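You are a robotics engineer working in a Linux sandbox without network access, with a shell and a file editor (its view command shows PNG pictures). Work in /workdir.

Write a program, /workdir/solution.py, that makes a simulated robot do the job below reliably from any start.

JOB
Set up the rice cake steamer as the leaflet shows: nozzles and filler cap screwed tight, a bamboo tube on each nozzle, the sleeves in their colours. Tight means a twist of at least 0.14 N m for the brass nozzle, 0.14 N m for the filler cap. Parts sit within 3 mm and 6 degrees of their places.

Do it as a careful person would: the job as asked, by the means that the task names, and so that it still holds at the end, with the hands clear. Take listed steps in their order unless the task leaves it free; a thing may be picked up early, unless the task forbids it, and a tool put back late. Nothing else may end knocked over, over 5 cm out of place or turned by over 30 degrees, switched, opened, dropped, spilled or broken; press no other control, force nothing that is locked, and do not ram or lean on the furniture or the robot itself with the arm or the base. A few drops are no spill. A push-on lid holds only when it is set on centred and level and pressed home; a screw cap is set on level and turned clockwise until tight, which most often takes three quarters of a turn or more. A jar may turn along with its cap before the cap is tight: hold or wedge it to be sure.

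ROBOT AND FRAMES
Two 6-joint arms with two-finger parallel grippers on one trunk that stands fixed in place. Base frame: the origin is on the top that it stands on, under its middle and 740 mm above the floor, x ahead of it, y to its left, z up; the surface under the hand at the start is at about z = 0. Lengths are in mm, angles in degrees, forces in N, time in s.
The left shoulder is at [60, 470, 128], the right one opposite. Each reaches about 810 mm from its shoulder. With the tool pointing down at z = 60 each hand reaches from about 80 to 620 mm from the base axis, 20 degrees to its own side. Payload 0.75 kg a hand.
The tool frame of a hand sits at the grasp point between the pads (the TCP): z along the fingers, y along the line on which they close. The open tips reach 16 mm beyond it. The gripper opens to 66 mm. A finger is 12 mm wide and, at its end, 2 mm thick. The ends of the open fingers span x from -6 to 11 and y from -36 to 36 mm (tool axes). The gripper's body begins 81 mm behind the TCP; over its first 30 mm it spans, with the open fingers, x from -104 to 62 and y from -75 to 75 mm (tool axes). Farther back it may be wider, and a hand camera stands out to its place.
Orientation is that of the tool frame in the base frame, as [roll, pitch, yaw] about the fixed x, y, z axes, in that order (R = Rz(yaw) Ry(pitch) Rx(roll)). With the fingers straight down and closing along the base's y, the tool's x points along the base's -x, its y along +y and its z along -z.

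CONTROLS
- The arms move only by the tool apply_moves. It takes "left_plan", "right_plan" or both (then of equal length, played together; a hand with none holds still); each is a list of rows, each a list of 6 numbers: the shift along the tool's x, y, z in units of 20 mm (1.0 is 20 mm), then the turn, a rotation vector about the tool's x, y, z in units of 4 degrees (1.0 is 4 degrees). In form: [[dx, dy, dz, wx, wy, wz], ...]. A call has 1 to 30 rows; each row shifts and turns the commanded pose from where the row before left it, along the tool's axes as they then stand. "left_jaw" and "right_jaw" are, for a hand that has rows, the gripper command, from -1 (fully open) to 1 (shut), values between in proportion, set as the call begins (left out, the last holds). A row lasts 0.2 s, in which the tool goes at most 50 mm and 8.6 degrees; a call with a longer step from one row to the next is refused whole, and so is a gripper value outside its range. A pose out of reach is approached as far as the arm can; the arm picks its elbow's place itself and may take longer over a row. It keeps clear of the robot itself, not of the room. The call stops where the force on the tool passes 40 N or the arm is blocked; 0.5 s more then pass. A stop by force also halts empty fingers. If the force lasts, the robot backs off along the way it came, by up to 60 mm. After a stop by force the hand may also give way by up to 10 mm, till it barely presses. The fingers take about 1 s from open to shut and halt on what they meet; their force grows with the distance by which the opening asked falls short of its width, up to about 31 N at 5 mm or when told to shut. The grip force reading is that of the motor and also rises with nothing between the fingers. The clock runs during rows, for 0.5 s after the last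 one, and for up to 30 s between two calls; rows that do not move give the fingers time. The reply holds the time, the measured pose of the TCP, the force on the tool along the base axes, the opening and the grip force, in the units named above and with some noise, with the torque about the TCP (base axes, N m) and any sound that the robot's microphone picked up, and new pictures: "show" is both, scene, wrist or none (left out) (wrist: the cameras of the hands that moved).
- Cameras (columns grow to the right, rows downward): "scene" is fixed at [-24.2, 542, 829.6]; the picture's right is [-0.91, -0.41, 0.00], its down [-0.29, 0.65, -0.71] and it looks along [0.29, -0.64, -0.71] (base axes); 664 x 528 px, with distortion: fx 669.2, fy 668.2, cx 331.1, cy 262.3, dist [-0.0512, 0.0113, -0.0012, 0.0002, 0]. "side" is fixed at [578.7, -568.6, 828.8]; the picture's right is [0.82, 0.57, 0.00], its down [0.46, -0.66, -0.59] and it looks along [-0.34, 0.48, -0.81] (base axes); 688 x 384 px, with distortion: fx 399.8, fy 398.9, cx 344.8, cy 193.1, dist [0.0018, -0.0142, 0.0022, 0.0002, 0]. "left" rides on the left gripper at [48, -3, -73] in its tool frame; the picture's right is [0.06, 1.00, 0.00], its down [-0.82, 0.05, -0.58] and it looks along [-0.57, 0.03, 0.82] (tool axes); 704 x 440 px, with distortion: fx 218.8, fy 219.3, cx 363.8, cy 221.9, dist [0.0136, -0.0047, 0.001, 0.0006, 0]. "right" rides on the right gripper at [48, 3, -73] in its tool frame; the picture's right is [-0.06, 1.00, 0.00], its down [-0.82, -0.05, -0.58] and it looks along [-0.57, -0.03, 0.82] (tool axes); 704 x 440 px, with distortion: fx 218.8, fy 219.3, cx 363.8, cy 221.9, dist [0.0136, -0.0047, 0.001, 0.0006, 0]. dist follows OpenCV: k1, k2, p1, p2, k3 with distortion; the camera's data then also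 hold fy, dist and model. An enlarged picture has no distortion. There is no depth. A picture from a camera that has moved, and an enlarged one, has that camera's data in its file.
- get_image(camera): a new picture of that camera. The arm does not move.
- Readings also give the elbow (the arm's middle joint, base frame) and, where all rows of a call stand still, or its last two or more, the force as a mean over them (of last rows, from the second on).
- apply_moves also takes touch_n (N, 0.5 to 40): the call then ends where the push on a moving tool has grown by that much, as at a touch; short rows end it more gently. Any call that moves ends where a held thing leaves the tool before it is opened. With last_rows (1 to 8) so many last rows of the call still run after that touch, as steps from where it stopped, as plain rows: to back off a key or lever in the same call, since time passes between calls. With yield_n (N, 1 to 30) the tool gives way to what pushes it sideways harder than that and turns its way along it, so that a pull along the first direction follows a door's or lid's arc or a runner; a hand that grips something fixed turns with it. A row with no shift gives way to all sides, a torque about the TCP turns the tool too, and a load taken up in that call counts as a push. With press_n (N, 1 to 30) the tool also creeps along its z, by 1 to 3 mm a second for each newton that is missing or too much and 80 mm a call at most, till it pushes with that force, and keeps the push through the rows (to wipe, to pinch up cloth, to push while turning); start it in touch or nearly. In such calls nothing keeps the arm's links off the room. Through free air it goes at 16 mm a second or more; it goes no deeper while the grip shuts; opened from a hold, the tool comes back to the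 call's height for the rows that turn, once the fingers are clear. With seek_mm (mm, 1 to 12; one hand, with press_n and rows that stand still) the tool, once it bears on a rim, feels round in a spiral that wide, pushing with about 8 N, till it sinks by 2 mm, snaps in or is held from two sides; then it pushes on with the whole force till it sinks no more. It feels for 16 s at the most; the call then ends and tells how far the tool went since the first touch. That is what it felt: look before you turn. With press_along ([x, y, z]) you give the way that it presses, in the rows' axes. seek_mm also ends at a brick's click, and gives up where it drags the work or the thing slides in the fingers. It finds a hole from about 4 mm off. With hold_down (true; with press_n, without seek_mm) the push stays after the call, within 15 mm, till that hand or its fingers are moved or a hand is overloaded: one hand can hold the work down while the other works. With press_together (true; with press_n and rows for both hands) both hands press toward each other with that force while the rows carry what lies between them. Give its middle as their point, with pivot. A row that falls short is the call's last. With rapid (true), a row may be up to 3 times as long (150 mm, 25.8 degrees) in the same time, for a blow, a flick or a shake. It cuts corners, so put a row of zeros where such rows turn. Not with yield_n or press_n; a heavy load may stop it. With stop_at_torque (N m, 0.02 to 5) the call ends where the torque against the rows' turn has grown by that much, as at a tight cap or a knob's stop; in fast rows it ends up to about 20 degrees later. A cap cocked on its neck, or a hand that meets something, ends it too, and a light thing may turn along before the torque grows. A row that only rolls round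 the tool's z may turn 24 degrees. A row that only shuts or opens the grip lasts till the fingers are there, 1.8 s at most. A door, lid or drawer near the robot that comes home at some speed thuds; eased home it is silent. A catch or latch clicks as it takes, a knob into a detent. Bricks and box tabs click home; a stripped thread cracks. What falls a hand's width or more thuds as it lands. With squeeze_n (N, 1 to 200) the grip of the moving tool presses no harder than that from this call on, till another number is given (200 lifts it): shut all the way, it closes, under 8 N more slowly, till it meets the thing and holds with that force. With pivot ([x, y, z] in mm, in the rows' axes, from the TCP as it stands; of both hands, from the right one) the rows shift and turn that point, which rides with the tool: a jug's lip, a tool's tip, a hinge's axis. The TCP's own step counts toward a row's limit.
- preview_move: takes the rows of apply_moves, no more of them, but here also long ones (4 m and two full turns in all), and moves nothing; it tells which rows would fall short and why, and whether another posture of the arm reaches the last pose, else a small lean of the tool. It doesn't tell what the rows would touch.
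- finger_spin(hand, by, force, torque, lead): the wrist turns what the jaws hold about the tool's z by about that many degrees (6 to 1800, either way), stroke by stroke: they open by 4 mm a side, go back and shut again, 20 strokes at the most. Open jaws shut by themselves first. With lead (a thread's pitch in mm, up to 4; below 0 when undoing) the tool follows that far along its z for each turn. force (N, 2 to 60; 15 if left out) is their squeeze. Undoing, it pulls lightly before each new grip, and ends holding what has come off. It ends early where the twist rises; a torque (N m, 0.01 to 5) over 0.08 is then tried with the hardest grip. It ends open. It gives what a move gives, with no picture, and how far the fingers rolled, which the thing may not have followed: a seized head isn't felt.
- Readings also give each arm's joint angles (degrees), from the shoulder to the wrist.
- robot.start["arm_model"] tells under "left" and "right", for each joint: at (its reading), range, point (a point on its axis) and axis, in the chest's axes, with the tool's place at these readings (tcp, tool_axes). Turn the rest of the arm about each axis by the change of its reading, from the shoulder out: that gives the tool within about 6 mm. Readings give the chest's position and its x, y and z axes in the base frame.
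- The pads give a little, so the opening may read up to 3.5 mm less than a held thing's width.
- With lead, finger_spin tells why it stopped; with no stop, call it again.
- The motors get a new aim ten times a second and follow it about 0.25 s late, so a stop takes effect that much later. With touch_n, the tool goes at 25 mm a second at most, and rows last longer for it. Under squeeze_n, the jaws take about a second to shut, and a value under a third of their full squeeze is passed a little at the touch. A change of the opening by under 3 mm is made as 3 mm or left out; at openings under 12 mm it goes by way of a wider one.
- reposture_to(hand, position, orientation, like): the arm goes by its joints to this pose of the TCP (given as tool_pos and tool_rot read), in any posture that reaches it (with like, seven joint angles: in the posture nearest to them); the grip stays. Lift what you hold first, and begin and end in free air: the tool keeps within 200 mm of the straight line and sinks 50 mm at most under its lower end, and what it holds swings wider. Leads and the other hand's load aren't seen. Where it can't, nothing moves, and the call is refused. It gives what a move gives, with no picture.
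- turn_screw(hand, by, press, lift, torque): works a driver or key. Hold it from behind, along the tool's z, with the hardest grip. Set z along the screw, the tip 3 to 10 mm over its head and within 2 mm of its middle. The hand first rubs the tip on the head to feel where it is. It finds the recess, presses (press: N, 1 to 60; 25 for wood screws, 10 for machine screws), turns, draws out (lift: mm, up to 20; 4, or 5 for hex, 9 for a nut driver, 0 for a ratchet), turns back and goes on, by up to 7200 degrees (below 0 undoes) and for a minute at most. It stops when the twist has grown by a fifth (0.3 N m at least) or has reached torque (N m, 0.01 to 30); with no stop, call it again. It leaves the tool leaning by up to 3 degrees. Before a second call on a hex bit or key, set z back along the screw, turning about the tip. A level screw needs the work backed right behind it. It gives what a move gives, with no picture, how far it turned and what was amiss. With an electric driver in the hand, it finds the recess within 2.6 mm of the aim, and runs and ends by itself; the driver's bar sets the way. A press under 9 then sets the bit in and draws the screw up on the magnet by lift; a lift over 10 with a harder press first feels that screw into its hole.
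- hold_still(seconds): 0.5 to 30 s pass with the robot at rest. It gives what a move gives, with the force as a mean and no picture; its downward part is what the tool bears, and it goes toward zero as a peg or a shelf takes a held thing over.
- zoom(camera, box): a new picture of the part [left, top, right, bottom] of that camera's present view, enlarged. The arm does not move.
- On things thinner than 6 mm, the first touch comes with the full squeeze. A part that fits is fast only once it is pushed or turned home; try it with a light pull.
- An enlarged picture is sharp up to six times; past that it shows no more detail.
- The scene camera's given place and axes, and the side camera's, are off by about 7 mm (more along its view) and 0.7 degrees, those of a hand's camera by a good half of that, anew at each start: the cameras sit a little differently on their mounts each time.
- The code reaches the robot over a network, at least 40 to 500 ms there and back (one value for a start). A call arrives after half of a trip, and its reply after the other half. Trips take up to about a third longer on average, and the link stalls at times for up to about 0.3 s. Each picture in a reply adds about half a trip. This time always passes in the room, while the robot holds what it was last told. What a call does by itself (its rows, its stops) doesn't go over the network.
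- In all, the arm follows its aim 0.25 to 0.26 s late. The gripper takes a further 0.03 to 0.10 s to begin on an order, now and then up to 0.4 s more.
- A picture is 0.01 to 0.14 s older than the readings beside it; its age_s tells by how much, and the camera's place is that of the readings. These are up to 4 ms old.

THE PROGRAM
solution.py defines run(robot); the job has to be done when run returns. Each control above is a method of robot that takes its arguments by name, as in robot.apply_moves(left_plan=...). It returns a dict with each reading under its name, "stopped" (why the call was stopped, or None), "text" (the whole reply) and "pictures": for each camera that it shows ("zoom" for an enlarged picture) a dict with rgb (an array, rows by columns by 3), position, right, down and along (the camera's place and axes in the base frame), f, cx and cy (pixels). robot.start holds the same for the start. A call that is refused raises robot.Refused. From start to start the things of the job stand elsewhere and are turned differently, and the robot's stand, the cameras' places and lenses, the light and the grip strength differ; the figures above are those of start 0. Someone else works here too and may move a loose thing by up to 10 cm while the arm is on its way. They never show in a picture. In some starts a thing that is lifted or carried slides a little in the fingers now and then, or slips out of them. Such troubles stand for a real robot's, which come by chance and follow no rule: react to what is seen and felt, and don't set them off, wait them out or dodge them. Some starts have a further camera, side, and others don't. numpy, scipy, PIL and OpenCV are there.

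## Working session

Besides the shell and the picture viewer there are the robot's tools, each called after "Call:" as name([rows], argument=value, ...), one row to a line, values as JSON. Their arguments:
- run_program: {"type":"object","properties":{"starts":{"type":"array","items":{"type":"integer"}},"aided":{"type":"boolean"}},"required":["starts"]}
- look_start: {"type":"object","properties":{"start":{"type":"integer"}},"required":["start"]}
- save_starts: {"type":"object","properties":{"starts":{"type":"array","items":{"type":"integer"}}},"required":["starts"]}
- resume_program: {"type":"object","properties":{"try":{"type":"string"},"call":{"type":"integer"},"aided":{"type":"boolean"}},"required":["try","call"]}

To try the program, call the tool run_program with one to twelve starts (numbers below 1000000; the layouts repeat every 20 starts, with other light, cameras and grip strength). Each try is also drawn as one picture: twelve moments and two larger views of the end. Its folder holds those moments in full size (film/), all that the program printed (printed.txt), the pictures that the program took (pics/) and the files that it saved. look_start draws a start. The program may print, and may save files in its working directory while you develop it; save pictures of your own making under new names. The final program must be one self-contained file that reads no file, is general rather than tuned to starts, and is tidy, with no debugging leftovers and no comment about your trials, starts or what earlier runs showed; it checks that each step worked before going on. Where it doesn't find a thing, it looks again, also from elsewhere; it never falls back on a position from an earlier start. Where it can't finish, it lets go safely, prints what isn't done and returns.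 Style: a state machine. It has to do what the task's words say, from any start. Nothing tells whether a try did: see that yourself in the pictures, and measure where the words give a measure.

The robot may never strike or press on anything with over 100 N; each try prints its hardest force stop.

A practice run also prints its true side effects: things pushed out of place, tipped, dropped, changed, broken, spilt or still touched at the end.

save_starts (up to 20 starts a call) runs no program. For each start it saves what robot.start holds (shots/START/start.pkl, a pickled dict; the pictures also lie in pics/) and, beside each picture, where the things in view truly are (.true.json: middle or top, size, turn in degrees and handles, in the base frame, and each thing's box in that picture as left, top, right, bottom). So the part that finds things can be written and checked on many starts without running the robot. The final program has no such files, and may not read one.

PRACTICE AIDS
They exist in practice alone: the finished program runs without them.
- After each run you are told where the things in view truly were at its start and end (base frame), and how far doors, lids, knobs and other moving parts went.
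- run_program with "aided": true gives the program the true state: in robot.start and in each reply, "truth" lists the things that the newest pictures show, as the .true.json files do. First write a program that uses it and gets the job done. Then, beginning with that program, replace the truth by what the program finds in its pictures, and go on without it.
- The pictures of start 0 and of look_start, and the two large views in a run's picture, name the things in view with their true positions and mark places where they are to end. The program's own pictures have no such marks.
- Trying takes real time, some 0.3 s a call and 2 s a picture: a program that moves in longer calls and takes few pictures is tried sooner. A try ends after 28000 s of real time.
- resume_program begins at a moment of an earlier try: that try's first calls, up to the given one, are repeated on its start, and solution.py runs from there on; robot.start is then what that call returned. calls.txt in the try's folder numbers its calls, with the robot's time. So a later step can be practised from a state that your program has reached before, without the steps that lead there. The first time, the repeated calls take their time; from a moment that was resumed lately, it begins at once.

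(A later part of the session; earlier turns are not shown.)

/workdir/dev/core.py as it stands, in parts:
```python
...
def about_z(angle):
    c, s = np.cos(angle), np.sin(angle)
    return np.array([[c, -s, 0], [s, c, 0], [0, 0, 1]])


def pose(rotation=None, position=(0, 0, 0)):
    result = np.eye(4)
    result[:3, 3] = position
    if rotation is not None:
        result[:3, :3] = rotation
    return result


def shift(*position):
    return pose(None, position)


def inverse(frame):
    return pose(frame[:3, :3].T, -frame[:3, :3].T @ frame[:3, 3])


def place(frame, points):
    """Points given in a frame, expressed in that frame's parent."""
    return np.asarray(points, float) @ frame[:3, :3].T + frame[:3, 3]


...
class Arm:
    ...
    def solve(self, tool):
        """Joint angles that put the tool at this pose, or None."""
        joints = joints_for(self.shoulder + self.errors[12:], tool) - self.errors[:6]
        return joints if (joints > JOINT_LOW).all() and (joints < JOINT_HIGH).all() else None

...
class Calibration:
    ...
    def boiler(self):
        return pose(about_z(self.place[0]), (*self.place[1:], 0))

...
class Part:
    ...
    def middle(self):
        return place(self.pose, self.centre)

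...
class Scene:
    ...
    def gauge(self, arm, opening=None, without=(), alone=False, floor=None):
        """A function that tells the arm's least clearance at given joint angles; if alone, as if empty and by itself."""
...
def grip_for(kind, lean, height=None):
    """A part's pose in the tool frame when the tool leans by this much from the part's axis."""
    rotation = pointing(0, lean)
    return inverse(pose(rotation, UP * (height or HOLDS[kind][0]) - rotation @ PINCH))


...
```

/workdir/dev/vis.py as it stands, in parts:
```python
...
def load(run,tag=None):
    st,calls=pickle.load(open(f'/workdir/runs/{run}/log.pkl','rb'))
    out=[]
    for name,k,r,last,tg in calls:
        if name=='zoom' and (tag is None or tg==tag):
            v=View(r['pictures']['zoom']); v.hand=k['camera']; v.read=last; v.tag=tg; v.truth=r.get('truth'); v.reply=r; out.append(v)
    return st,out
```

```bash
cd /workdir && cat src/70*.py
```

```text
# ---------------------------------------------------------------- handling the parts

# How high above its foot a part is pinched, and how wide it is there.
HOLDS = {"cap": (12.0, 37.0), "nozzle": (10.5, 31.0), "tube": (45.0, 30.0), "sleeve": (30.0, 40.0),
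         "stud": (84.5, 11.0), "neck": (84.5, 21.0)}
FALLEN_HOLDS = {"tube": 56.0, "sleeve": 20.0}
TUBE_TOP_HOLD = 98.0
DEPTHS = {"cap": 4.0, "nozzle": 4.0, "tube": 4.0, "sleeve": 12.0}      # how far a part goes on by its own weight
JAW_ROOM = 15.0
ROLL_RANGE = 162 * DEG
SNUG = 0.115            # N m as the wrist reads it, its own friction included
SURELY_TIGHT = 0.14 + 0.13
MOST_PUSH = 31.0        # N


def grip_for(kind, lean, height=None):
    """A part's pose in the tool frame when the tool leans by this much from the part's axis."""
    rotation = pointing(0, lean)
    return inverse(pose(rotation, UP * (height or HOLDS[kind][0]) - rotation @ PINCH))


def pinch_height(grip):
    return place(inverse(grip), PINCH)[2]


def is_like(grip, other, distance, angle):
    change = inverse(other) @ grip
    return np.linalg.norm(twist_of(change, UP * pinch_height(grip))[3:]) < distance and tilt(change) < angle


@dataclass
class Stance:
    """A way for an arm to hold a part at some place; the lower the cost the better."""
    cost: float
    frame: np.ndarray       # the part's pose, spun about its axis to suit the hand
    grip: np.ndarray

    @property
    def tool(self):
        return self.frame @ inverse(self.grip)


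class Hands:
    """Takes parts, puts them down, and screws, pushes or slides them home."""

    def __init__(self, scene, eyes):
        self.scene, self.eyes = scene, eyes

    def stance(self, arm, part, frame, grip, rise, without=(), pushing=False):
        """The best way to come straight down by rise to where the hand holds the part at this frame, or None."""
        clearance = self.scene.gauge(arm, HOLDS[part.kind][1] + JAW_ROOM, [part, *without], alone=True, floor=-5)
        stances = []
        for spin in np.arange(0, 360, 15) * DEG:
            spun = frame @ pose(about_z(spin))
            tool = spun @ inverse(grip)
            if abs(tool[2, 1]) > 0.2 or (place(tool, PALM_SPHERES[:, :3])[:, 2] < PALM_SPHERES[:, 3] + TRAY_TOP).any():
                continue
            postures = [arm.solve(shift(0, 0, z) @ tool) for z in np.linspace(0, rise, int(rise / 25) + 2)]
            if any(joints is None for joints in postures):
                continue
            gap = min(map(clearance, postures))
            if gap > 1.5:
                askew = np.sin(heading(tool @ pose(pointing(0).T)) - postures[0][0]) ** 2
                cost = max(map(strain, postures)) + 12 / gap + pushing * 2 * askew + self.scene.whim()
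                stances.append(Stance(cost, spun, grip))
        return min(stances, key=lambda stance: stance.cost, default=None)

    def approach(self, arm, part, stance):
        """Brings the open fingers down around a part and shuts them."""
        clear = max(other.top for other in [part, *self.scene.mounted(part.site)]) - place(stance.tool, PINCH)[2] + 14

        def tool():
            return aligned(part.pose, stance.frame) @ inverse(stance.grip)

        self.scene.make_way(arm)
        self.scene.travel(arm, arm.above(stance.tool, clear + 35), opening=HOLDS[part.kind][1] + JAW_ROOM)
        if part.site is None:
            self.eyes.sight(arm, part, 22)
        arm.settle(shift(0, 0, clear) @ tool(), PINCH, 2.5)
        if part.site is None:
            self.eyes.sight(arm, part, 3)
        else:
            self.eyes.follow(arm, part)
        arm.glide(shift(0, 0, 7) @ tool(), 0.25)
        arm.settle(tool(), PINCH, 1.2, tries=3)
        self.grasp(arm, part, aligned(part.pose, stance.frame))

    @staticmethod
    def has_hold(arm):
        arm.set_jaws(0)
        return abs(arm.opening - HOLDS[arm.held.kind][1]) < 4

    def grasp(self, arm, part, frame):
        arm.held, part.grip = part, inverse(arm.tool) @ frame
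        if not self.has_hold(arm):
            raise Setback(f"the fingers missed {part}")
        part.grip = inverse(arm.tool) @ frame
        part.grip[1, 3] -= place(part.grip, UP * pinch_height(part.grip))[1]

    def lift(self, arm):
        tool = arm.tool
        for z in (4, 10, 18):
            arm.glide(shift(0, 0, z) @ tool, 0.1)
        arm.play([arm.above(tool, 45)], 0.3)

    def release(self, arm):
        part = arm.held
        part.pose, part.grip, arm.held = arm.tool @ part.grip, None, None
        arm.let_go(HOLDS[part.kind][1] + JAW_ROOM)

    def withdraw(self, arm):
        """Rises straight up till the hand, and what it holds, is clear."""
        clearance, tool = self.scene.gauge(arm), arm.tool
        postures = itertools.takewhile(lambda joints: joints is not None,
                                       (arm.solve(shift(0, 0, z) @ tool) for z in range(0, 150, 6)))
        rise = 6 * np.argmax([min(11, round(clearance(joints))) for joints in postures] or [0])
        if rise > 12:
            arm.glide(shift(0, 0, 8) @ tool)
        if rise:
            arm.glide(shift(0, 0, rise) @ tool, 0.3)

    def carry(self, arm, stance, rise):
        """Brings the held part over its place."""
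        self.scene.make_way(arm)
        self.scene.travel(arm, arm.above(stance.tool, rise + 50), pace=0.7)

    def check_grip(self, arm, stance):
        self.eyes.sight_held(arm)
        if not is_like(arm.held.grip, stance.grip, 5, 6 * DEG):
            raise Setback(f"{arm.held} slid in the fingers")

    def put_down(self, arm, stance):
        part, frame = arm.held, stance.frame
        self.check_grip(arm, stance)
        arm.glide(shift(0, 0, 22) @ frame @ inverse(part.grip), 0.3)
        self.check_grip(arm, stance)
        tool = frame @ inverse(part.grip)
        arm.settle(shift(0, 0, 6) @ tool, part.grip[:3, 3], 2.0)
        arm.glide(tool, 0.1)
        arm.glide(tool, 0.1, force=7.0)
        self.release(arm)
        part.pose = pose(None, (*part.pose[:2, 3], frame[2, 3]))
        self.withdraw(arm)

    def lay_down(self, arm):
        """Lowers the part, however it hangs, till it touches and lets go. It has to be looked for then."""
        part = arm.held
        with suppress(Setback):
            for _ in range(60):
                goal = shift(0, 0, -6) @ arm.tool
                arm.glide(goal, 0.1)
                if arm.miss(goal, PINCH)[2] > 3:
                    break
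        self.release(arm)
        self.scene.forget(part)
        self.withdraw(arm)

    def enter(self, arm, stance):
        """Lowers the held part along the seat's axis till its foot is past the rim of what it goes on."""
        part = arm.held
        rim, depth = RIMS[part.kind] - SEATS[part.kind], DEPTHS[part.kind]

        def tool(height):
            return stance.frame @ shift(0, 0, height) @ inverse(part.grip)

        arm.glide(tool(rim + 15), 0.3)
        self.check_grip(arm, stance)
        arm.glide(tool(rim + 8))
        arm.settle(tool(rim + 3), part.grip[:3, 3], 0.7)
        arm.glide(tool(rim - depth), 0.08)
        for sideways in [np.zeros(3), *1.5 * circle(6)]:
            arm.glide(shift(*sideways) @ tool(rim - depth), 0.08, force=4.0)
            if arm.miss(tool(rim - depth), part.grip[:3, 3])[2] < 0.6 * depth:
                return
        raise Setback(f"{part} did not go on")

    def regrip(self, arm, part):
        """Lets go of a part that is being screwed on, turns the wrist back, and grips the part squarely again."""
        self.leave(arm, part)
        grip = grip_for(part.kind, 0)
        if tilt(arm.tool @ grip) > 3 * DEG:
            arm.glide(aligned(part.pose, arm.tool @ grip) @ inverse(grip))
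        arm.roll(-ROLL_RANGE - arm.joints[5], 24 * DEG)
        self.eyes.follow(arm, part)
        frame = aligned(part.pose, arm.tool @ grip)
        arm.settle(frame @ inverse(grip), PINCH, 1.0, tries=3)
        self.grasp(arm, part, frame)

    def leave(self, arm, part):
        self.release(arm)
        part.pose = self.scene.boiler @ shift(*SITES[part.site] + UP * part.seat)

    def screw(self, arm, part):
        """Turns the held part, stroke by stroke, till it is tight."""
        if not is_like(part.grip, grip_for(part.kind, 0), 2.5, 2.5 * DEG):
            self.regrip(arm, part)
        twist = 0.0
        for _ in range(12):
            if arm.joints[5] > ROLL_RANGE - 25 * DEG:
                self.regrip(arm, part)
            arm.ease(5.0)
            start = arm.joints[5]
            if twist > SNUG or arm.roll(ROLL_RANGE - start, 12 * DEG, stop_at_torque=0.13) or arm.twist() > SNUG:
                twist = self.tighten(arm)
            part.seat = max(SEATS[part.kind], part.seat - THREAD_PITCH * (arm.joints[5] - start) / (2 * np.pi))
            if twist > SURELY_TIGHT:
                return self.leave(arm, part)
        raise Setback(f"{part} does not get tight")

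    @staticmethod
    def tighten(arm):
        """Turns on in small steps till the part is tight, runs free, or the wrist is at its end. Returns the twist."""
        twists, twist = [0.0, 0.0], 0.0
        while twist <= SURELY_TIGHT and arm.joints[5] < ROLL_RANGE + 6 * DEG:
            if len(twists) > (40 if twist > SNUG else 8):
                break
            arm.roll((1.5 if twists[-1] > 0.2 else 3.0) * DEG, 4 * DEG)
            twists.append(arm.twist())
            twist = np.median(twists[-3:])
        return twist

    def push(self, arm, part, seat):
        """Presses the held tube straight down with a growing force, till it goes no farther."""
        force, enough, still = 9.0, 22.0, 0
        with suppress(Blocked):
            for _ in range(30):
                height = place(inverse(seat), (arm.tool @ part.grip)[:3, 3])[2]
                goal = seat @ shift(0, 0, height) @ inverse(part.grip)
                arm.glide(goal, force=force)
                sunk = -arm.miss(goal, PINCH)[2]
                if sunk > 1 or height > 1.5 or part.fast:
                    enough = min(MOST_PUSH, max(enough, force + 6))
                still = still + 1 if sunk < 0.6 and force >= enough else 0
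                if still == 2:
                    break
                force = min(enough, force + (3.0 if sunk < 2 else 1.0))
        self.leave_home(arm, part)

    def straighten(self, arm, part, seat):
        """Brings the top of the held tube over its foot."""
        arm.settle(seat @ inverse(part.grip), PINCH, 0.6, tries=4)
        self.leave_home(arm, part)

    def slide(self, arm, part, seat):
        """Takes the held sleeve down its tube to the collar."""
        height = place(inverse(seat), (arm.tool @ part.grip)[:3, 3])[2]
        for z in np.linspace(height, 0, int(abs(height) / 15) + 2)[1:]:
            arm.glide(seat @ shift(0, 0, z) @ inverse(part.grip))
        arm.glide(seat @ inverse(part.grip), force=7.0)
        self.leave_home(arm, part)

    def leave_home(self, arm, part):
        part.seat = SEATS[part.kind]
        self.leave(arm, part)

    def tow(self, arm, way):
        """Pulls the boiler along the table by the held stud."""
        start = arm.tool
        for share in (0.3, 0.6, 1.0):
            arm.glide(shift(*way * share) @ start, 0.06)
        self.scene.move_boiler(shift(*(arm.tool - start)[:2, 3], 0) @ self.scene.boiler)
        self.release(arm)
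        self.withdraw(arm)
```

```bash
cd /workdir && cat src/80*.py; cat dev/dbg.py; cat build.py; cat solution.py
```

```text
# ---------------------------------------------------------------- the job

ORDER = ("cap", "nozzle", "tube", "sleeve")
SCREWED = ("cap", "nozzle")
LEANS = np.array([0, 8, 16, 24, 32, 40]) * DEG
FALLEN_LEANS = np.r_[-128:-31:8, 48:129:8] * DEG
SCREWING_REACH = 554.0      # from the shoulder, with the hand upright
MOST_TOWED = 40.0
MOST_SETBACKS = 12          # for one step
MOST_CHOICES = 90           # for the whole job


@dataclass
class Move:
    """An arm takes a part to a site, or, with no site, to a spot from which it is taken anew."""
    cost: float
    arm: Arm
    part: Part
    pick: Stance
    place: Stance = None
    site: int = None
    setbacks: int = 0


def cheapest(options):
    return min(filter(None, options), key=lambda option: option.cost, default=None)


class Planner:
    """Chooses the part, the arm and the grip."""

    def __init__(self, scene, hands):
        self.scene, self.hands = scene, hands

    def at_site(self, arm, part, grip, site):
        rise = RIMS[part.kind] - SEATS[part.kind] + 15
        return self.hands.stance(arm, part, self.scene.seat(site, part.kind), grip, rise, self.scene.mounted(site),
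                                 pushing=part.kind == "tube")

    def at_spot(self, arm, part, grip, frame):
        rise = part.shape.high - pinch_height(grip) + 15
        return self.hands.stance(arm, part, frame, grip, rise, self.scene.mounted(part.site))

    def effort(self, lean, *stances):
        return sum(stance.cost for stance in stances) + 0.5 * (lean / (25 * DEG)) ** 2 + self.scene.whim()

    def moves(self, part, origin, site=None, spot=None):
        """The ways to take the part from the origin to the site, or else to the spot."""
        leans, height = (FALLEN_LEANS, FALLEN_HOLDS.get(part.kind)) if is_fallen(origin) else (LEANS, None)
        if spot is None or not is_fallen(spot):
            leans = leans[abs(leans) < (1 if spot is None and part.kind in SCREWED else 81) * DEG]
        for arm, lean in itertools.product(self.scene.arms, leans):
            grip = grip_for(part.kind, lean, height)
            pick = self.at_spot(arm, part, grip, origin)
            end = pick and (self.at_site(arm, part, grip, site) if spot is None else self.at_spot(arm, part, grip, spot))
            if end:
                yield Move(self.effort(lean, pick, end), arm, part, pick, end, site)

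    def spots(self, part):
        """Level places where a part can be stood for a while."""
        others = [other for other in self.scene.parts if other.grip is None]
        return [spot for spot in [self.scene.boiler @ shift(0, 0, LID.high), *self.scene.vacated]
                if all(span(other.middle, spot[:3, 3]) > 45 for other in others)]

    def by_way_of(self, spots, part, origin, onward):
        """The first moves of the ways that lead over these spots; onward gives the best move from a spot."""
        for spot in spots:
            first = cheapest(self.moves(part, origin, spot=spot))
            second = first and onward(spot)
            if second:
                first.cost += second.cost + 1
                yield first

    def best_move(self, part, origin, site):
        """The first move of the easiest way to the site, straight or over one spot, or None."""
        def straight(frame):
            return cheapest(self.moves(part, frame, site))

        move = straight(origin)
        return move if move and move.cost < 5 else cheapest([move, *self.by_way_of(self.spots(part), part, origin, straight)])

    def turn_round(self, part, site):
        """A move that lays a fallen part elsewhere, so that it can be stood up, or None."""
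        columns, table = self.scene.columns([part]), squares((80, 430), (-336, 340)) + GROUND * UP
        roomy = table[(span(table[:, None], columns) > columns[:, 2] + 70).all(1)]
        spots = self.scene.random.permutation(resting(part.kind, roomy[np.argsort(span(roomy, part.middle))[:12]], True))
        return next(self.by_way_of(spots[:80], part, part.pose, lambda spot: self.best_move(part, spot, site)), None)

    def first_move(self, parts, site):
        """How best to begin getting one of these parts to the site."""
        move = cheapest(move for part in parts for move in self.moves(part, part.pose, site))
        if not move or move.cost >= 5:
            move = cheapest(self.best_move(part, part.pose, site) for part in parts)
        move = move or cheapest(self.turn_round(part, site) for part in parts if part.fallen)
        if not move:
            raise Setback(f"{parts[0]} can't be brought to its place")
        return move

    def hold(self, part, height=None):
        """The easiest way to take hold of something on the boiler."""
        moves = []
        for arm, lean in itertools.product(self.scene.arms, LEANS[:1] if part.kind in SCREWED else LEANS):
            pick = self.at_spot(arm, part, grip_for(part.kind, lean, height), part.pose)
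            moves.append(pick and Move(self.effort(lean, pick), arm, part, pick, site=part.site))
        if not any(moves):
            raise Setback(f"{part} can't be gripped on the boiler")
        return cheapest(moves)

    def pull(self):
        """The bare stud that is farthest beyond the reach of an upright hand, and the way it should go; or None."""
        scene, pulls = self.scene, []
        room = MOST_TOWED - np.linalg.norm((scene.boiler - scene.boiler_origin)[:2, 3])
        for site in range(len(SITES)):
            stud = Part("neck" if site == FILLER else "stud", scene.boiler @ shift(*SITES[site]), site=site)
            toward = (scene.nearest_arms(stud.middle)[0].shoulder - stud.middle) * [1, 1, 0]
            excess = np.linalg.norm(toward) - SCREWING_REACH
            if excess > 0 and room > 6 and not scene.mounted(site):
                pulls.append((excess, stud, unit(toward) * min(excess + 12, room)))
        return max(pulls, key=lambda pull: pull[0])[1:] if pulls else None


class Job:
    """The state machine. Each state is a method that returns the next one."""

    def __init__(self, robot):
        self.link = Link(robot)
        self.scene = Scene([Arm(self.link, "left"), Arm(self.link, "right")])
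        self.eyes = Eyes(self.scene)
        self.hands = Hands(self.scene, self.eyes)
        self.planner = Planner(self.scene, self.hands)
        self.colours = None     # of the sleeves, site by site
        self.move = None
        self.setbacks = 0       # since the last step was done
        self.choices = 0

    def run(self, state=None):
        state = state or self.get_bearings
        while state:
            try:
                state = state()
            except Setback as setback:
                print(f"Setback: {setback}")
                self.setbacks += 1
                self.scene.unrest = min(0.4 * self.setbacks, 2.0)
                if self.move:
                    self.move.setbacks += 1
                state = self.recover if self.setbacks <= MOST_SETBACKS else self.give_up

    def steps_left(self):
        """The leaflet's steps that are not done, as (kind, site), the sites farthest from the loose parts first."""
        scene, steps = self.scene, []
        for kind in ORDER:
            sites = [FILLER] if kind == "cap" else list(range(FILLER))
            loose = [part.middle for part in scene.parts if part.kind == kind and part.site is None]
            if loose:
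                shoulder = scene.nearest_arms(np.mean(loose, axis=0))[0].shoulder
                sites.sort(key=lambda site: -np.linalg.norm(scene.seat(site, kind)[:3, 3] - shoulder))
            steps += [(kind, site) for site in sites if not any(part.done for part in scene.mounted(site, kind))]
        return steps

    def judge(self, arm, part):
        """Looks at a mounted part. It is done if it is fast and well in place; after setbacks, if it is in place."""
        for each in self.eyes.inspect(arm, part):
            each.done = each.fast and self.scene.misfit(each) < (0.65 if self.setbacks < 2 and not each.done else 0.87)

    def get_bearings(self):
        """Finds the leaflet and the boiler, calibrates the arms on it, and reads the leaflet."""
        self.eyes.find_leaflet()
        self.eyes.find_boiler()
        calibration = Calibration(self.scene.arms, self.scene.boiler)
        for arm in self.scene.arms:
            self.eyes.calibrate(arm, calibration)
        self.scene.boiler_origin = self.scene.boiler
        self.colours = self.eyes.find_leaflet()
        return self.choose

    def find_boiler(self):
        expected = self.scene.boiler
        self.eyes.find_boiler()
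        if np.linalg.norm((self.scene.boiler - expected)[:2, 3]) > 25:
            self.scene.boiler_origin = self.scene.boiler
        return self.choose

    def find_parts(self):
        self.eyes.search()
        return self.choose

    def choose(self):
        """Picks what to do next."""
        scene, steps = self.scene, self.steps_left()
        self.choices += 1
        if self.choices > MOST_CHOICES:
            return self.give_up
        if scene.boiler_astray:
            return self.find_boiler
        if any(arm.held for arm in scene.arms):
            return self.put_aside if self.move.site is None or self.move.setbacks > 3 else self.set_on
        if scene.missing():
            return self.find_parts
        if any(part.site is not None and not part.done for part in scene.parts):
            return self.take_hold
        if not steps:
            return self.review
        if self.planner.pull():
            return self.pull_boiler
        kind, site = steps[0]
        self.move = self.planner.first_move(scene.loose(kind, self.colours[site] if kind == "sleeve" else None), site)
        return self.fetch

    def pull_boiler(self):
        """Draws the boiler a little nearer, so that a part can be screwed onto its far stud."""
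        stud, way = self.planner.pull()
        move = self.planner.hold(stud)
        self.hands.approach(move.arm, stud, move.pick)
        self.scene.boiler_astray = True
        self.hands.tow(move.arm, way)
        return self.choose

    def fetch(self):
        move = self.move
        self.hands.approach(move.arm, move.part, move.pick)
        if move.part.kind != "tube" and not move.part.fallen and move.part.pose[2, 3] < TRAY_TOP:
            self.scene.vacated.append(move.part.pose)
        self.hands.lift(move.arm)
        return self.put_aside if move.site is None else self.set_on

    def put_aside(self):
        """Stands the part on the spot that was planned, or else on any."""
        move, planner = self.move, self.planner
        arm, part = move.arm, move.part
        planned = move.site is None and move.setbacks < 3 and planner.at_spot(arm, part, part.grip, move.place.frame)
        stance = planned or cheapest(planner.at_spot(arm, part, part.grip, spot) for spot in planner.spots(part))
        if stance:
            self.hands.carry(arm, stance, 0)
        if stance and not is_fallen(stance.frame) and move.setbacks < 6:
            self.hands.put_down(arm, stance)
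        else:
            self.hands.lay_down(arm)
        return self.choose

    def set_on(self):
        """Carries the part to its site and sets it on."""
        arm, part, site = self.move.arm, self.move.part, self.move.site
        stance = self.planner.at_site(arm, part, part.grip, site)
        if not stance:
            return self.put_aside
        if part.kind in SCREWED and is_like(part.grip, grip_for(part.kind, 0), 2.5, 2.5 * DEG):
            stance.frame = stance.frame @ pose(about_z(arm.reach(stance.tool)[5] + 150 * DEG))
        self.hands.carry(arm, stance, RIMS[part.kind] - SEATS[part.kind])
        self.hands.check_grip(arm, stance)
        self.eyes.sight_boiler(arm)
        stance.frame = aligned(self.eyes.sight_seat(arm, site, part.kind), stance.frame)
        self.hands.enter(arm, stance)
        part.site, part.seat, part.fast, self.move.place = site, RIMS[part.kind] - DEPTHS[part.kind], False, stance
        return self.fasten

    def take_hold(self):
        """Looks again at a part that is on the boiler but not home, and grips it if that is still so."""
        part = min((part for part in self.scene.parts if part.site is not None and not part.done),
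                   key=lambda part: part.seat)
        self.judge(self.scene.nearest_arms(part.middle)[0], part)
        if part.done:
            return self.choose
        only_askew = part.kind == "tube" and part.fast and (part.seat < SEATS["tube"] + 1.8
                                                            or self.scene.mounted(part.site, "sleeve"))
        self.move = move = self.planner.hold(part, TUBE_TOP_HOLD if only_askew else None)
        move.place = move.pick
        if part.kind in SCREWED:
            move.pick.frame = move.pick.frame @ pose(about_z(move.arm.reach(move.pick.tool)[5] - 150 * DEG))
        self.hands.approach(move.arm, part, move.pick)
        if part.kind in SCREWED:
            part.fast = False
            move.arm.roll(-ROLL_RANGE - move.arm.joints[5], 12 * DEG)
        return self.fasten

    def fasten(self):
        arm, part = self.move.arm, self.move.part
        seat = aligned(self.scene.seat(part.site, part.kind), self.move.place.frame)
        if part.kind in SCREWED:
            self.hands.screw(arm, part)
        elif part.kind == "sleeve":
            self.hands.slide(arm, part, seat)
        elif pinch_height(part.grip) > TUBE_TOP_HOLD - 10:
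            self.hands.straighten(arm, part, seat)
        else:
            self.hands.push(arm, part, seat)
        part.fast = True
        self.hands.withdraw(arm)
        return self.check

    def check(self):
        self.judge(self.move.arm, self.move.part)
        for part in self.scene.mounted(self.move.site):
            if not part.done:
                raise Setback(f"{part} is not home")
        self.setbacks, self.scene.unrest = 0, 0.0
        return self.choose

    def review(self):
        """Looks once more at what is uppermost at each site."""
        for site in range(len(SITES)):
            part = max(self.scene.mounted(site), key=lambda part: part.seat)
            self.judge(self.scene.nearest_arms(part.middle)[0], part)
        return self.choose if self.steps_left() else self.finish

    def get_clear(self, arm):
        """Frees a hand after a setback. It keeps hold only of a part that is not on the boiler."""
        part = arm.held
        if part and part.site is not None:
            self.hands.release(arm)
        elif part and not self.hands.has_hold(arm):
            self.hands.release(arm)
            self.scene.note_fall(part, self.move.site)
        self.hands.withdraw(arm)

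    def recover(self):
        for arm in self.scene.arms:
            self.get_clear(arm)
        return self.choose if self.colours else self.get_bearings

    def give_up(self):
        """Puts down what is held, and says what is not done."""
        for arm in self.scene.arms:
            with suppress(Setback):
                self.get_clear(arm)
                if arm.held:
                    self.put_aside()
            with suppress(Setback):
                if arm.held:
                    self.hands.lay_down(arm)
                self.scene.park(arm)
        print("Not done:", ", ".join(f"the {kind} at place {site + 1}" for kind, site in self.steps_left()))

    def finish(self):
        for arm in self.scene.arms:
            self.scene.park(arm)
        print("The steamer is set up.")


def run(robot):
    Job(robot).run()
"""Logging wrapper around core for practice runs."""
from dv import *
import traceback
class Log:
    def __init__(s,robot,n=0): s.r=robot; s.n=n; s.start=robot.start; s.Refused=robot.Refused; s.truth=robot.start.get('truth'); s.t=robot.start['t']; s.last=robot.start
    def __getattr__(s,name):
        def f(**k):
            s.n+=1; r=getattr(s.r,name)(**k); s.last=r; s.t=r.get('t',s.t)
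            if r.get('pictures'): s.truth=r.get('truth')
            return r
        return f
G=type('G',(),dict(log=None,views=[],ctx=[],verbose=True,deep=0))
def say(*a):
    with open("log.txt","a") as f: f.write(" "*len(G.ctx)+" ".join(str(x) for x in a)+"\n")
def wrap(cls,name,after=None,announce=False):
    old=getattr(cls,name)
    def new(*a,**k):
        if announce: say('>',name,'#%d t%.0f'%(G.log.n,G.log.t),*[getattr(x,'name',None) or x.kind+(':'+x.colour if x.colour else '') for x in a if isinstance(x,(Arm,Part))]); G.ctx.append(name)
        try: r=old(*a,**k)
        except Setback as e:
            if not hasattr(e,'said'): e.said=1; say('SETBACK',str(e)[:200],'#%d t%.0f'%(G.log.n,G.log.t))
            raise
        finally:
            if announce: G.ctx.pop()
        if after: after(r,*a,**k)
        return r
    setattr(cls,name,new)
def state(arm):
    T=arm.tool; return '%s %s F%s tw%.2f o%.1f'%(arm.name[0],place(T,PINCH).round(1),np.array(arm.reading('force')).round(0),arm.twist(),arm.opening)
def extra():
    r=G.log.last; e={k:v for k,v in r.items() if k not in('t','stopped','text','pictures','truth') and not k.startswith(('left','right','chest','stop'))}
    return (r.get('stopped') or '')[:110]+(str(e) if e else '')
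def on_glide(r,arm,goal,pace=0,force=0):
    if G.verbose: say('glide',state(arm),'miss',arm.miss(goal,arm.held.grip[:3,3] if arm.held and not force else PINCH).round(1),'rot',(turn_of(arm.tool@inverse(goal))/DEG).round(1),'f%.0f'%force if force else '')
def on_send(r,arm,*a,**k):
    if extra(): say('!!',extra())
def pack(o): o.maps={}; o.jpg=cv2.imencode('.jpg',np.clip(o.image,0,255).astype(np.uint8),[1,96])[1]; o.image=None; o.masked=np.packbits(o.masked,axis=1)
def on_view(v,arm,*a,**k):
    v.tag='/'.join(G.ctx); v.n=G.log.n; v.fits=[]; v.truth=G.log.truth; v.hand=arm.name; v.opening=arm.opening
    for o in G.views:
        if getattr(o,'jpg',None) is None and sys.getrefcount(o)<=3: pack(o)
    G.views.append(v)
def on_fit(f,view,body,guess,*a,**k):
    if G.deep: return
    if hasattr(view,'fits'): view.fits.append(f)
    if isinstance(guess,list): guess=min(guess,key=lambda g:abs(g-f.pose).sum())
    pv=UP*body[0][0].high if hasattr(body[0][0],'high') else FINGERTIPS; e=twist_of(f.pose@inverse(guess),place(guess,pv)); mid=place(f.pose,pv/2); t=''
    if getattr(view,'truth',None):
        b=min(view.truth,key=lambda t:np.linalg.norm(np.array(t['centre'])-mid)); t='| %s %s tilt %s'%(b['name'][:12],(np.array(b['centre'])-mid).round(0),b.get('tilt'))
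    if G.verbose: say('fit #%s %.2f n%d'%(getattr(view,'n','?'),f.score,len(f.marks)),'rot',(e[:3]/DEG).round(1),'d',e[3:].round(1),'at',f.pose[:3,3].round(1),'tilt %.1f'%(tilt(f.pose)/DEG),t)
def deep(name,after):
    old=getattr(core,name)
    def new(*a,**k):
        G.deep+=1
        try: f=old(*a,**k)
        finally: G.deep-=1
        after(f,*a); return f
    setattr(core,name,new)
def install():
    if getattr(core,'wrapped',0): return
    core.wrapped=1
    wrap(Arm,'glide',on_glide); wrap(Arm,'send',on_send); wrap(Arm,'picture',on_view)
    wrap(Arm,'roll',lambda r,arm,a,*_,**k:G.verbose and say('roll %.1f'%(a/DEG),'q6 %.1f'%(arm.joints[5]/DEG),state(arm)))
    wrap(Arm,'set_jaws',lambda r,arm,o:G.verbose and say('jaws',o,state(arm)))
    wrap(Scene,'travel',lambda r,s,arm,q,*a,**k:G.verbose and say('travel',state(arm),(q/DEG).round()))
    wrap(Scene,'misfit',lambda r,s,p:say('MISFIT',p,p.site,'%.2f'%r,(lambda L,m:'off %s tilt %.1f'%((place(L,m)-m).round(1),tilt(L)/DEG))(inverse(s.seat(p.site,p.kind))@p.pose,UP*p.shape.high/2)))
    deep('locate',on_fit); deep('matches',lambda fs,*a:[on_fit(f,*a) for f in fs if f.score>.45]); wrap(core,'refine',on_fit)
    for cls in [getattr(core,n) for n in ('Hands','Eyes','Job') if hasattr(core,n)]:
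        for n,f in list(vars(cls).items()):
            if callable(f) and not isinstance(f,staticmethod) and n not in QUIET: wrap(cls,n,announce=True)
QUIET=('__init__','fit_loose','haunts','get_clear','stance','screens','vantages','missing','overviews','go_and_see','run','moves','is_missing','steps_left','release','leave','leave_home','judge','check_grip','measure')
def keep(obj,link,name):
    r=link.robot; link.robot=None; rd=link.readings; link.readings=None
    pickle.dump((obj,link,G.log.n),open(name+'.pkl','wb')); link.robot=r; link.readings=rd; say('KEPT',name,'call',G.log.n)
def resume(robot,path):
    obj,link,n=pickle.load(open(path,'rb')); G.log=link.robot=Log(robot,n); link.readings=robot.start; return obj,link
def keep_none(): pass
def done():
    for v in G.views:
        if getattr(v,'jpg',None) is None: pack(v)
    pickle.dump(G.views,open('views.pkl','wb'))
def views(run):
    V=pickle.load(open(f'/workdir/runs/{run}/views.pkl','rb'))
    class D(dict):
        def __getitem__(s,n):
            v=dict.__getitem__(s,n)
            if v.image is None: v.image=cv2.imdecode(v.jpg,1); v.masked=np.unpackbits(v.masked,axis=1)[:,:v.image.shape[1]].copy()
            v.image=v.image.astype(np.float32); return v
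    return D({v.n:v for v in V})

def drive(robot,path=None,state=None,stop=None):
    """Runs the job with checkpoints before some states."""
    install()
    if path: job,link=resume(robot,path)
    else: G.log=Log(robot); job=Job(G.log)
    if not hasattr(core,'kept'):
        core.kept=1
        for name in ('choose','set_on','fasten','recover','review'):
            def hook(name,old=getattr(Job,name)):
                def new(self):
                    if stop and stop(self,name): return None
                    keep(self,self.link,'k%03d_%s'%(G.log.n,name))
                    if name=='set_on': m=self.move; say('MOVE',m.part,m.site,m.arm.name,'cost %.1f %.1f'%(m.pick.cost,m.place.cost),'lean %.0f'%(180-tilt(m.pick.grip)/DEG))
                    return old(self)
                setattr(Job,name,new)
            hook(name)
    try: job.run(getattr(job,state or path.split('/')[-1][5:-4]) if path else None)
    except Exception: print(traceback.format_exc()[-700:])
    finally: done()
    print('cpu %.0f'%time.process_time())

def inject(robot):
    """Practice only: opens the fingers on the way, to exercise the recovery."""
    rng=np.random.default_rng(int(abs(robot.start['left_tool_pos'][0]*1000+robot.start['right_tool_pos'][1]*77)))
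    plan={rng.choice(['cap','nozzle','nozzle']):None,'tube':None,'sleeve':None}
    plan={k:(0 if k=='cap' else int(rng.integers(3))) for k in plan}
    old=Hands.carry
    def carry(self,arm,stance,rise):
        k=arm.held.kind
        if rise and k in plan and sum(p.kind==k and p.site is not None for p in self.scene.parts)==plan[k]:
            del plan[k]; self.scene.make_way(arm)
            path=[arm.joints]+self.scene.route(arm,arm.above(stance.tool,rise+50)); u=min(1,rng.uniform(.25,1.15))*(len(path)-1); i=min(int(u),len(path)-2)
            arm.play(path[1:i+1]+[path[i]+(path[i+1]-path[i])*(u-i)],.7)
            at=arm.tool@arm.held.grip
            arm.send([np.zeros(6)]*10,HOLDS[k][1]+3); r=G.log.get_image(camera='scene')
            say('INJECT',arm.held,at[:3,3].round(),[(t['centre'],t.get('tilt')) for t in r.get('truth') or [] if (arm.held.colour or k) in t['name'] and 'tray' not in t['name']])
            raise Setback('injected drop of %s'%arm.held)
        return old(self,arm,stance,rise)
    Hands.carry=carry
import glob,sys
open('/workdir/dev/core.py','w').write('\n\n'.join(open(f).read() for f in sorted(glob.glob('/workdir/src/*.py'))))
if 'final' in sys.argv: open('/workdir/solution.py','w').write(open('/workdir/dev/core.py').read())
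import sys; sys.path.insert(0,'/workdir/dev')
from dbg import *
def run(robot):
    inject(robot); drive(robot)
```

```bash
cd /workdir/dev && cat t10.py; echo ------; cat t9.py; echo ------; cat ed.py; echo -----; cat show.sh; echo ----; cat sv.py; echo ----; cat dv.py; ls ../runs | tail -20; df -h /workdir | tail -1
```

```text
from dbg import *
import glob,re,copy
rng=np.random.default_rng(int(sys.argv[1]))
for run in sorted(glob.glob('/workdir/runs/024_*'))[int(sys.argv[1])::2]:
    K=sorted(glob.glob(run+'/k*_set_on.pkl'))
    for k in K[::2]:
        job,link,_=pickle.load(open(k,'rb')); s=job.scene; s.unrest=0; m=job.move; p=m.part; m.arm.held=None; p.grip=None
        class L: 
            readings=None
        a=p.pose[:3,3]; b=s.seat(m.site,p.kind)[:3,3]
        while 1:
            c=a+(b-a)*rng.random()+rng.normal(size=3)*60; c[2]=0
            f=resting(p.kind,[c],True); p.pose=f[rng.integers(len(f))]
            col=s.columns([p]); sp=p.spheres(p.pose)
            if (span(sp[:,None],col)-col[:,2]-sp[:,3:]).min()>1 and place(inverse(s.drawing),c)[2]>20: break
        t=time.time()
        try: mv=job.planner.first_move([p],m.site); r='%s lean %.0f %s cost %.1f'%(mv.arm.name,np.degrees(np.arctan2(inverse(mv.pick.grip)[0,2],-inverse(mv.pick.grip)[2,2])),'site' if mv.site is not None else 'spot z%.0f tilt %.0f'%(mv.place.frame[2,3],tilt(mv.place.frame)/DEG),mv.cost)
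        except Setback as e: r='FAIL picks %d'%sum(bool(job.planner.at_spot(a,p,grip_for(p.kind,l*DEG,FALLEN_HOLDS.get(p.kind)),p.pose)) for a in s.arms for l in range(-128,129,8))
        print(run[-3:],p.kind,c[:2].round(),'yaw %.0f'%np.degrees(np.arctan2(p.pose[1,2],p.pose[0,2])),'gap %.0f'%(span(sp[:,None],col)-col[:,2]-sp[:,3:]).min(),r,'t%.0f'%(time.time()-t),flush=True)
------
from dbg import *
import glob,re,copy
KIND=lambda n:next((k for k in ('tube','sleeve','nozzle','cap') if k in n and 'tray' not in n),None)
for run in sorted(glob.glob('/workdir/runs/025_*'))[int(sys.argv[1])::2]:
    V=views(run.split('/')[-1]); job,link,_=pickle.load(open(run+'/dropped.pkl','rb')); s=job.scene; s.parts=[]; s.unrest=0
    for l in open(run+'/log.txt'):
        if not l.startswith('ZOOM'): continue
        n=int(l.split()[1]); v=V[n]; k=KIND(l); c=np.array(eval(l[l.index('['):l.index(']')+1])); tl=l.split()[-1]
        if c[2]<0: continue
        spot=[np.r_[c[:2],LID.high if span(c,s.boiler[:3,3])<LID.radius else 2]]
        line='%s %d %s %s %s'%(run[-3:],n,k,tl,c); 
        for kk in [k]+[x for x in ('tube','sleeve','nozzle','cap') if x!=k]:
            fs=job.eyes.fit_loose(v,kk,spot,spot,12,6); up=best_of([f for f in fs if tilt(f.pose)<.3]); fa=best_of([f for f in fs if tilt(f.pose)>.3])
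            b=best_of(fs); p=Part(kk,b.pose); ok=job.eyes.is_missing(v,p)
            if kk==k:
                flip=best_of([f for f in fs if f.pose[:3,2]@fa.pose[:3,2]<0])
                line+=' up %.2f fallen %.2f flip %.2f tilt %.0f d%s col %s'%(up.score,fa.score,flip.score,tilt(b.pose)/DEG,(p.middle-c).round(),ok)
            elif ok and b.score>.65: line+=' | %s %.2f t%.0f'%(kk,b.score,tilt(b.pose)/DEG)
        print(line,flush=True)
        v.maps={}; v.image=None; v.masked=np.packbits(v.masked,axis=1)
------
def edit(p,*pairs):
    import glob; p=glob.glob('/workdir/src/'+p+'*')[0]; s=open(p).read()
    for a,b in pairs:
        if isinstance(a,tuple):
            i=s.index(a[0]); j=s.index(a[1],i+1) if a[1] else len(s); s=s[:i]+b+s[j:]
        else:
            assert s.count(a)==1,(p,a,s.count(a)); s=s.replace(a,b)
    open(p,'w').write(s)
-----
show () 
{ 
    awk -v a="$2" -v b="$3" '{ if (match($0,/#[0-9]+/)) n=substr($0,RSTART+1,RLENGTH-1)+0; if (n>=a && n<=b) print }' runs/$1/log.txt | grep -v KEPT | cut -c1-${4:-175}
}
----
from dbg import *
# sv.py run:n,n run:n ... -> v/a.png
ims=[];L=[];C={}
for a in sys.argv[1:]:
    run,ns=a.split(':'); V=C.setdefault(run,views(run))
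    for n in (map(int,ns.split(',')) if ns[0]!='+' else [k for k in V if k>=int(ns)][:12]):
        v=V[n]; ims.append(draw(v,v.fits[-1:],1,1.2)); L.append('%s %s %.2f'%(run[-7:],n,v.fits[-1].score if v.fits else 0))
show(ims,3 if len(ims)>4 else 2,.66 if len(ims)>4 else 1,L)
----
import sys,pickle,time; sys.path.insert(0,'/workdir/dev'); sys.path.insert(0,'/workdir')
from core import *
import core
from tile import tile
np.set_printoptions(precision=2,suppress=True,linewidth=200)
def rpy(a): a=np.radians(a); return about_z(a[2])@about_y(a[1])@turn([a[0],0,0])
def draw(v,fits,z=1,gain=1):
    im=cv2.resize(np.clip(v.image*gain,0,255).astype(np.uint8)[:,:,::-1],None,fx=z,fy=z,interpolation=cv2.INTER_CUBIC).copy()
    cs,_=cv2.findContours(v.masked,cv2.RETR_LIST,cv2.CHAIN_APPROX_SIMPLE); cv2.drawContours(im,[(c*z).astype(np.int32) for c in cs],-1,(255,200,0),1)
    for f in fits if isinstance(fits,list) else [fits]:
        if f is None or not len(f.points): continue
        for p,g in zip(v.project(place(f.pose,f.points)),f.marks):
            cv2.circle(im,(int(round(((p[0]+.5)*z-.5)*4)),int(round(((p[1]+.5)*z-.5)*4))),5,(0,255,0) if g>.5 else (255,0,255),-1,cv2.LINE_AA,2)
    return im
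def show(ims,cols=3,scale=.65,labels=None,out='a'): cv2.imwrite(f'/workdir/v/{out}.png',tile(ims,cols,scale,labels))
def oldviews(run,tag):
    st,calls=pickle.load(open(f'/workdir/runs/{run}/log.pkl','rb')); out=[]
    for name,k,r,last,tg in calls:
        if name=='zoom' and tg==tag:
            v=View(r['pictures']['zoom']); v.hand=k['camera']; v.read=last; v.truth=r.get('truth'); out.append(v)
    return st,out
def mount(h):
    s=1 if h=='left' else -1; A=np.array([[.059*s,.9983,0],[-.8165,.0483*s,-.5753],[-.5743,.034*s,.8179]]).T; U,_,V=np.linalg.svd(A)
    return pose(U@V,(47.7,-3*s,-74.15))
024_start307
024_start308
024_start309
024_start310
024_start311
024_start312
025_start400
025_start402
025_start406
025_start409
025_start413
025_start415
026_start500
026_start503
026_start507
026_start512
026_start514
026_start515
026_start518
026_start519
/dev/vda        252G  9.1G   73G  12% /
```

```bash
cd /workdir/runs && for s in 500 518 515 514 512 519; do echo "== $s"; cat 026_start$s/printed.txt | cut -c1-110 | uniq -c | head -20; ls 026_start$s/k*.pkl | tail -3; done
```

```text
== 500
      1 Setback: injected drop of the cap
      1 Setback: injected drop of the tube
     13 Setback: the tube can't be brought to its place
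      1 Not done: the tube at place 3, the sleeve at place 1, the sleeve at place 2, the sleeve at place 3
      1 cpu 179
026_start500/k554_fasten.pkl
026_start500/k571_choose.pkl
026_start500/k571_recover.pkl
== 518
      1 Setback: injected drop of the nozzle
      1 Setback: injected drop of the tube
     13 Setback: the tube can't be brought to its place
      1 Not done: the tube at place 3, the sleeve at place 1, the sleeve at place 2, the sleeve at place 3
      1 cpu 197
026_start518/k516_fasten.pkl
026_start518/k532_choose.pkl
026_start518/k532_recover.pkl
== 515
      1 Setback: the nozzle is not where it was
      1 Setback: injected drop of the nozzle
      1 Setback: the nozzle is not where it was
      1 Setback: injected drop of the tube
      7 Setback: not to be seen: the tube
      1 Setback: injected drop of the yellow sleeve
     12 Setback: the yellow sleeve can't be brought to its place
      1 Not done: the sleeve at place 2, the sleeve at place 3
      1 cpu 1345
026_start515/k875_recover.pkl
026_start515/k940_choose.pkl
026_start515/k940_recover.pkl
== 514
      1 Setback: injected drop of the cap
     12 Setback: the cap can't be brought to its place
      1 Not done: the cap at place 4, the nozzle at place 2, the nozzle at place 1, the nozzle at place 3, the tube at
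      1 cpu 153
026_start514/k075_choose.pkl
026_start514/k110_choose.pkl
026_start514/k110_recover.pkl
== 512
      1 Setback: injected drop of the nozzle
      1 Setback: the left arm stopped in row 18 (left hand): the held thing left the tool
      1 Setback: the left arm stopped in row 6 (left hand): the held thing left the tool
      1 Setback: injected drop of the tube
      1 Setback: the tube is not to be made out in the fingers
      1 Setback: the tube did not go on
      4 Setback: the tube slid in the fingers
      1 Setback: injected drop of the yellow sleeve
     12 Setback: not to be seen: the yellow sleeve
      1 Not done: the sleeve at place 2
      1 cpu 485
026_start512/k918_recover.pkl
026_start512/k964_choose.pkl
026_start512/k964_recover.pkl
== 519
      1 Setback: injected drop of the nozzle
      1 Setback: injected drop of the tube
      1 Setback: the tube is not to be seen on the boiler
      1 Setback: injected drop of the red sleeve
      1 Setback: the red sleeve is not to be seen on the boiler
     11 Setback: not to be seen: the red sleeve
      1 Not done: the sleeve at place 1, the sleeve at place 2, the sleeve at place 3
      1 cpu 434
026_start519/k948_recover.pkl
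026_start519/k999_choose.pkl
026_start519/k999_recover.pkl
```

```bash
cd /workdir/dev && cat > t11.py <<'E'
from dbg import *
import glob
for run,k in (('500','k571'),('518','k532'),('515','k940'),('514','k110')):
    job,link,_=pickle.load(open(f'/workdir/runs/026_start{run}/{k}_choose.pkl','rb')); s=job.scene; s.unrest=0
    for p in s.parts:
        if not p.fallen: continue
        print(run,p,p.middle.round(),'axis',p.pose[:3,2].round(2),'boiler',s.boiler[:2,3].round(),'leaflet d %.0f'%place(inverse(s.drawing),p.middle)[2],s.drawing[:3,2].round(2))
        for arm in s.arms:
            cl=s.gauge(arm,HOLDS[p.kind][1]+JAW_ROOM,[p],alone=True,floor=-5)
            for h in {'tube':(20,56,92),'sleeve':(20,)}.get(p.kind,(None,)):
                out=[]
                for lean in range(-144,145,12):
                    g=grip_for(p.kind,lean*DEG,h); best=(-99,0)
                    for spin in range(0,360,15):
                        T=p.pose@pose(about_z(spin*DEG))@inverse(g)
                        if abs(T[2,1])>.55 or T[2,2]>-.4: continue
                        Q=[arm.solve(shift(0,0,z)@T) for z in (0,25,50)]
                        if any(q is None for q in Q): continue
                        best=max(best,(round(min(map(cl,Q))),spin))
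                    if best[0]>-99: out.append('%d:%d/%d'%(lean,*best))
                print('  ',arm.name,h,' '.join(out))
E
python3 t11.py; grep INJECT ../runs/026_start{500,518,515,514,512,519}/log.txt | cut -c1-260
```

```text
500 the tube [ 445. -208.   20.] axis [-0.81 -0.59 -0.04] boiler [ 350. -106.] leaflet d 76 [-0.86  0.03  0.5 ]
   left 20 
   left 56 
   left 92 
   right 20 -108:-11/195 -96:4/180 -84:10/165 -72:15/165 -60:12/165 -48:4/165 -36:-12/165 36:-25/345 48:-26/345 60:4/345 72:14/345 84:16/345 96:8/345 108:-7/345
   right 56 -120:-16/195 -108:1/180 -96:9/165 -84:14/165 -72:10/165 -60:2/165 -48:-3/165 -36:-7/165 36:-11/345 48:-17/345 60:1/345 72:8/345 84:15/345 96:14/345 108:14/345 120:2/345
   right 92 -132:-24/180 -120:-1/180 -108:9/165 -96:7/165 -84:4/165 -72:1/165 -60:-1/165 -48:-7/165 -36:-7/165 36:-23/330 48:-7/330 60:-2/345 72:0/345 84:2/345 96:5/345 108:9/345 120:12/345 132:10/345
518 the tube [ 506. -171.   21.] axis [ 0.45 -0.89 -0.05] boiler [316. -62.] leaflet d 20 [-0.87 -0.02  0.49]
   left 20 -144:-3/165 144:-3/345
   left 56 
   left 92 
   right 20 -144:-33/180 -132:-33/180 -120:-9/180 -108:4/195 -96:1/195 -84:4/195 -72:8/210 -60:7/210 -48:-12/210 -36:-23/210 36:-68/30 48:-41/30 60:-12/30 72:11/30 84:11/30 96:10/30 108:5/15 120:-8/0 132:-33/0 144:-33/0
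   right 56 -144:-31/180 -132:-13/180 -120:-10/195 -108:-5/210 -96:-6/210 -84:-6/210 -72:-7/210 -60:-7/210 -48:-17/210 -36:-34/210 36:-82/30 48:-55/30 60:-27/30 72:-4/30 84:-4/30 96:-4/30 108:-5/30 120:-5/30 132:-13/0 144:-31/0
   right 92 -144:-23/195 -132:-19/210 -120:-19/210 -108:-20/210 -96:-20/210 -84:-21/210 -72:-21/210 -60:-22/210 -48:-29/210 -36:-48/210 36:-97/30 48:-70/30 60:-41/30 72:-18/30 84:-18/30 96:-19/30 108:-19/30 120:-19/30 132:-20/30 144:-25/15
514 the cap [188. -15.  23.] axis [-0.99  0.08 -0.06] boiler [284.   1.] leaflet d 261 [-0.86 -0.05  0.5 ]
   left None -144:-55/195 -132:-41/180 -120:-33/165 -108:-31/165 -96:-30/165 -84:-30/210 -72:-25/150 -60:-25/150 -48:-25/150 -36:-27/210 36:-46/345 48:-31/0 60:-29/330 72:-29/330 84:-30/345 96:-31/345 108:-32/345 120:-33/345 132:-35/345 144:-48/0
   right None -144:-55/195 -132:-41/180 -120:-27/150 -108:-25/150 -96:-25/150 -84:-25/150 -72:-25/150 -60:-25/150 -48:-25/150 -36:-31/210 36:-46/345 48:-31/0 60:-29/330 72:-29/330 84:-30/345 96:-30/330 108:-30/330 120:-30/330 132:-32/330 144:-48/0
../runs/026_start500/log.txt:  INJECT the cap [ 334. -103.  118.] [([334.0, -105.0, 88.0], 0)]
../runs/026_start500/log.txt:  INJECT the tube [ 421. -137.  151.] [([61.0, -337.0, 55.0], 0), ([364.0, -55.0, 148.0], 1), ([447.0, -209.0, 17.0], 92)]
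../runs/026_start518/log.txt:  INJECT the nozzle [332. -67. 122.] [([330.0, -69.0, 96.0], 0), ([314.0, 237.0, 22.0], 0), ([318.0, -116.0, 96.0], 0)]
../runs/026_start518/log.txt:  INJECT the tube [ 416. -135.  136.] [([184.0, -266.0, 55.0], 0), ([337.0, -16.0, 148.0], 0), ([505.0, -172.0, 20.0], 85)]
../runs/026_start515/log.txt:  INJECT the nozzle [323. -63. 131.] [([312.0, -119.0, 96.0], 0), ([278.0, 223.0, 22.0], 0), ([315.0, -62.0, 96.0], 0)]
../runs/026_start515/log.txt:  INJECT the tube [ 177. -154.  117.] [([80.0, -127.0, 17.0], 92), ([317.0, -19.0, 148.0], 0), ([354.0, -70.0, 148.0], 0)]
../runs/026_start515/log.txt:  INJECT the yellow sleeve [ 396. -131.  193.] [([425.0, -90.0, 21.0], 90)]
../runs/026_start514/log.txt:  INJECT the cap [366. 177.  84.] [([368.0, 176.0, 18.0], 15)]
../runs/026_start512/log.txt:  INJECT the nozzle [272.  64. 136.] [([322.0, 19.0, 96.0], 0), ([272.0, 58.0, 103.0], 0), ([372.0, 57.0, 96.0], 0)]
../runs/026_start512/log.txt:  INJECT the tube [369.  62. 161.] [([196.0, -280.0, 55.0], 0), ([371.0, 56.0, 163.0], 3), ([442.0, -217.0, 59.0], 0)]
../runs/026_start512/log.txt:  INJECT the yellow sleeve [432. -35. 145.] [([515.0, 62.0, 27.0], 30)]
../runs/026_start519/log.txt:  INJECT the nozzle [292. -32. 119.] [([223.0, 208.0, 22.0], 0), ([280.0, 278.0, 22.0], 0), ([298.0, -31.0, 96.0], 0)]
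../runs/026_start519/log.txt:  INJECT the tube [222. -33. 154.] [([300.0, -52.0, 148.0], 0), ([339.0, -3.0, 148.0], 0), ([211.0, -133.0, 17.0], 92)]
../runs/026_start519/log.txt:  INJECT the red sleeve [326. -15. 254.] [([323.0, -23.0, 209.0], 47)]
```

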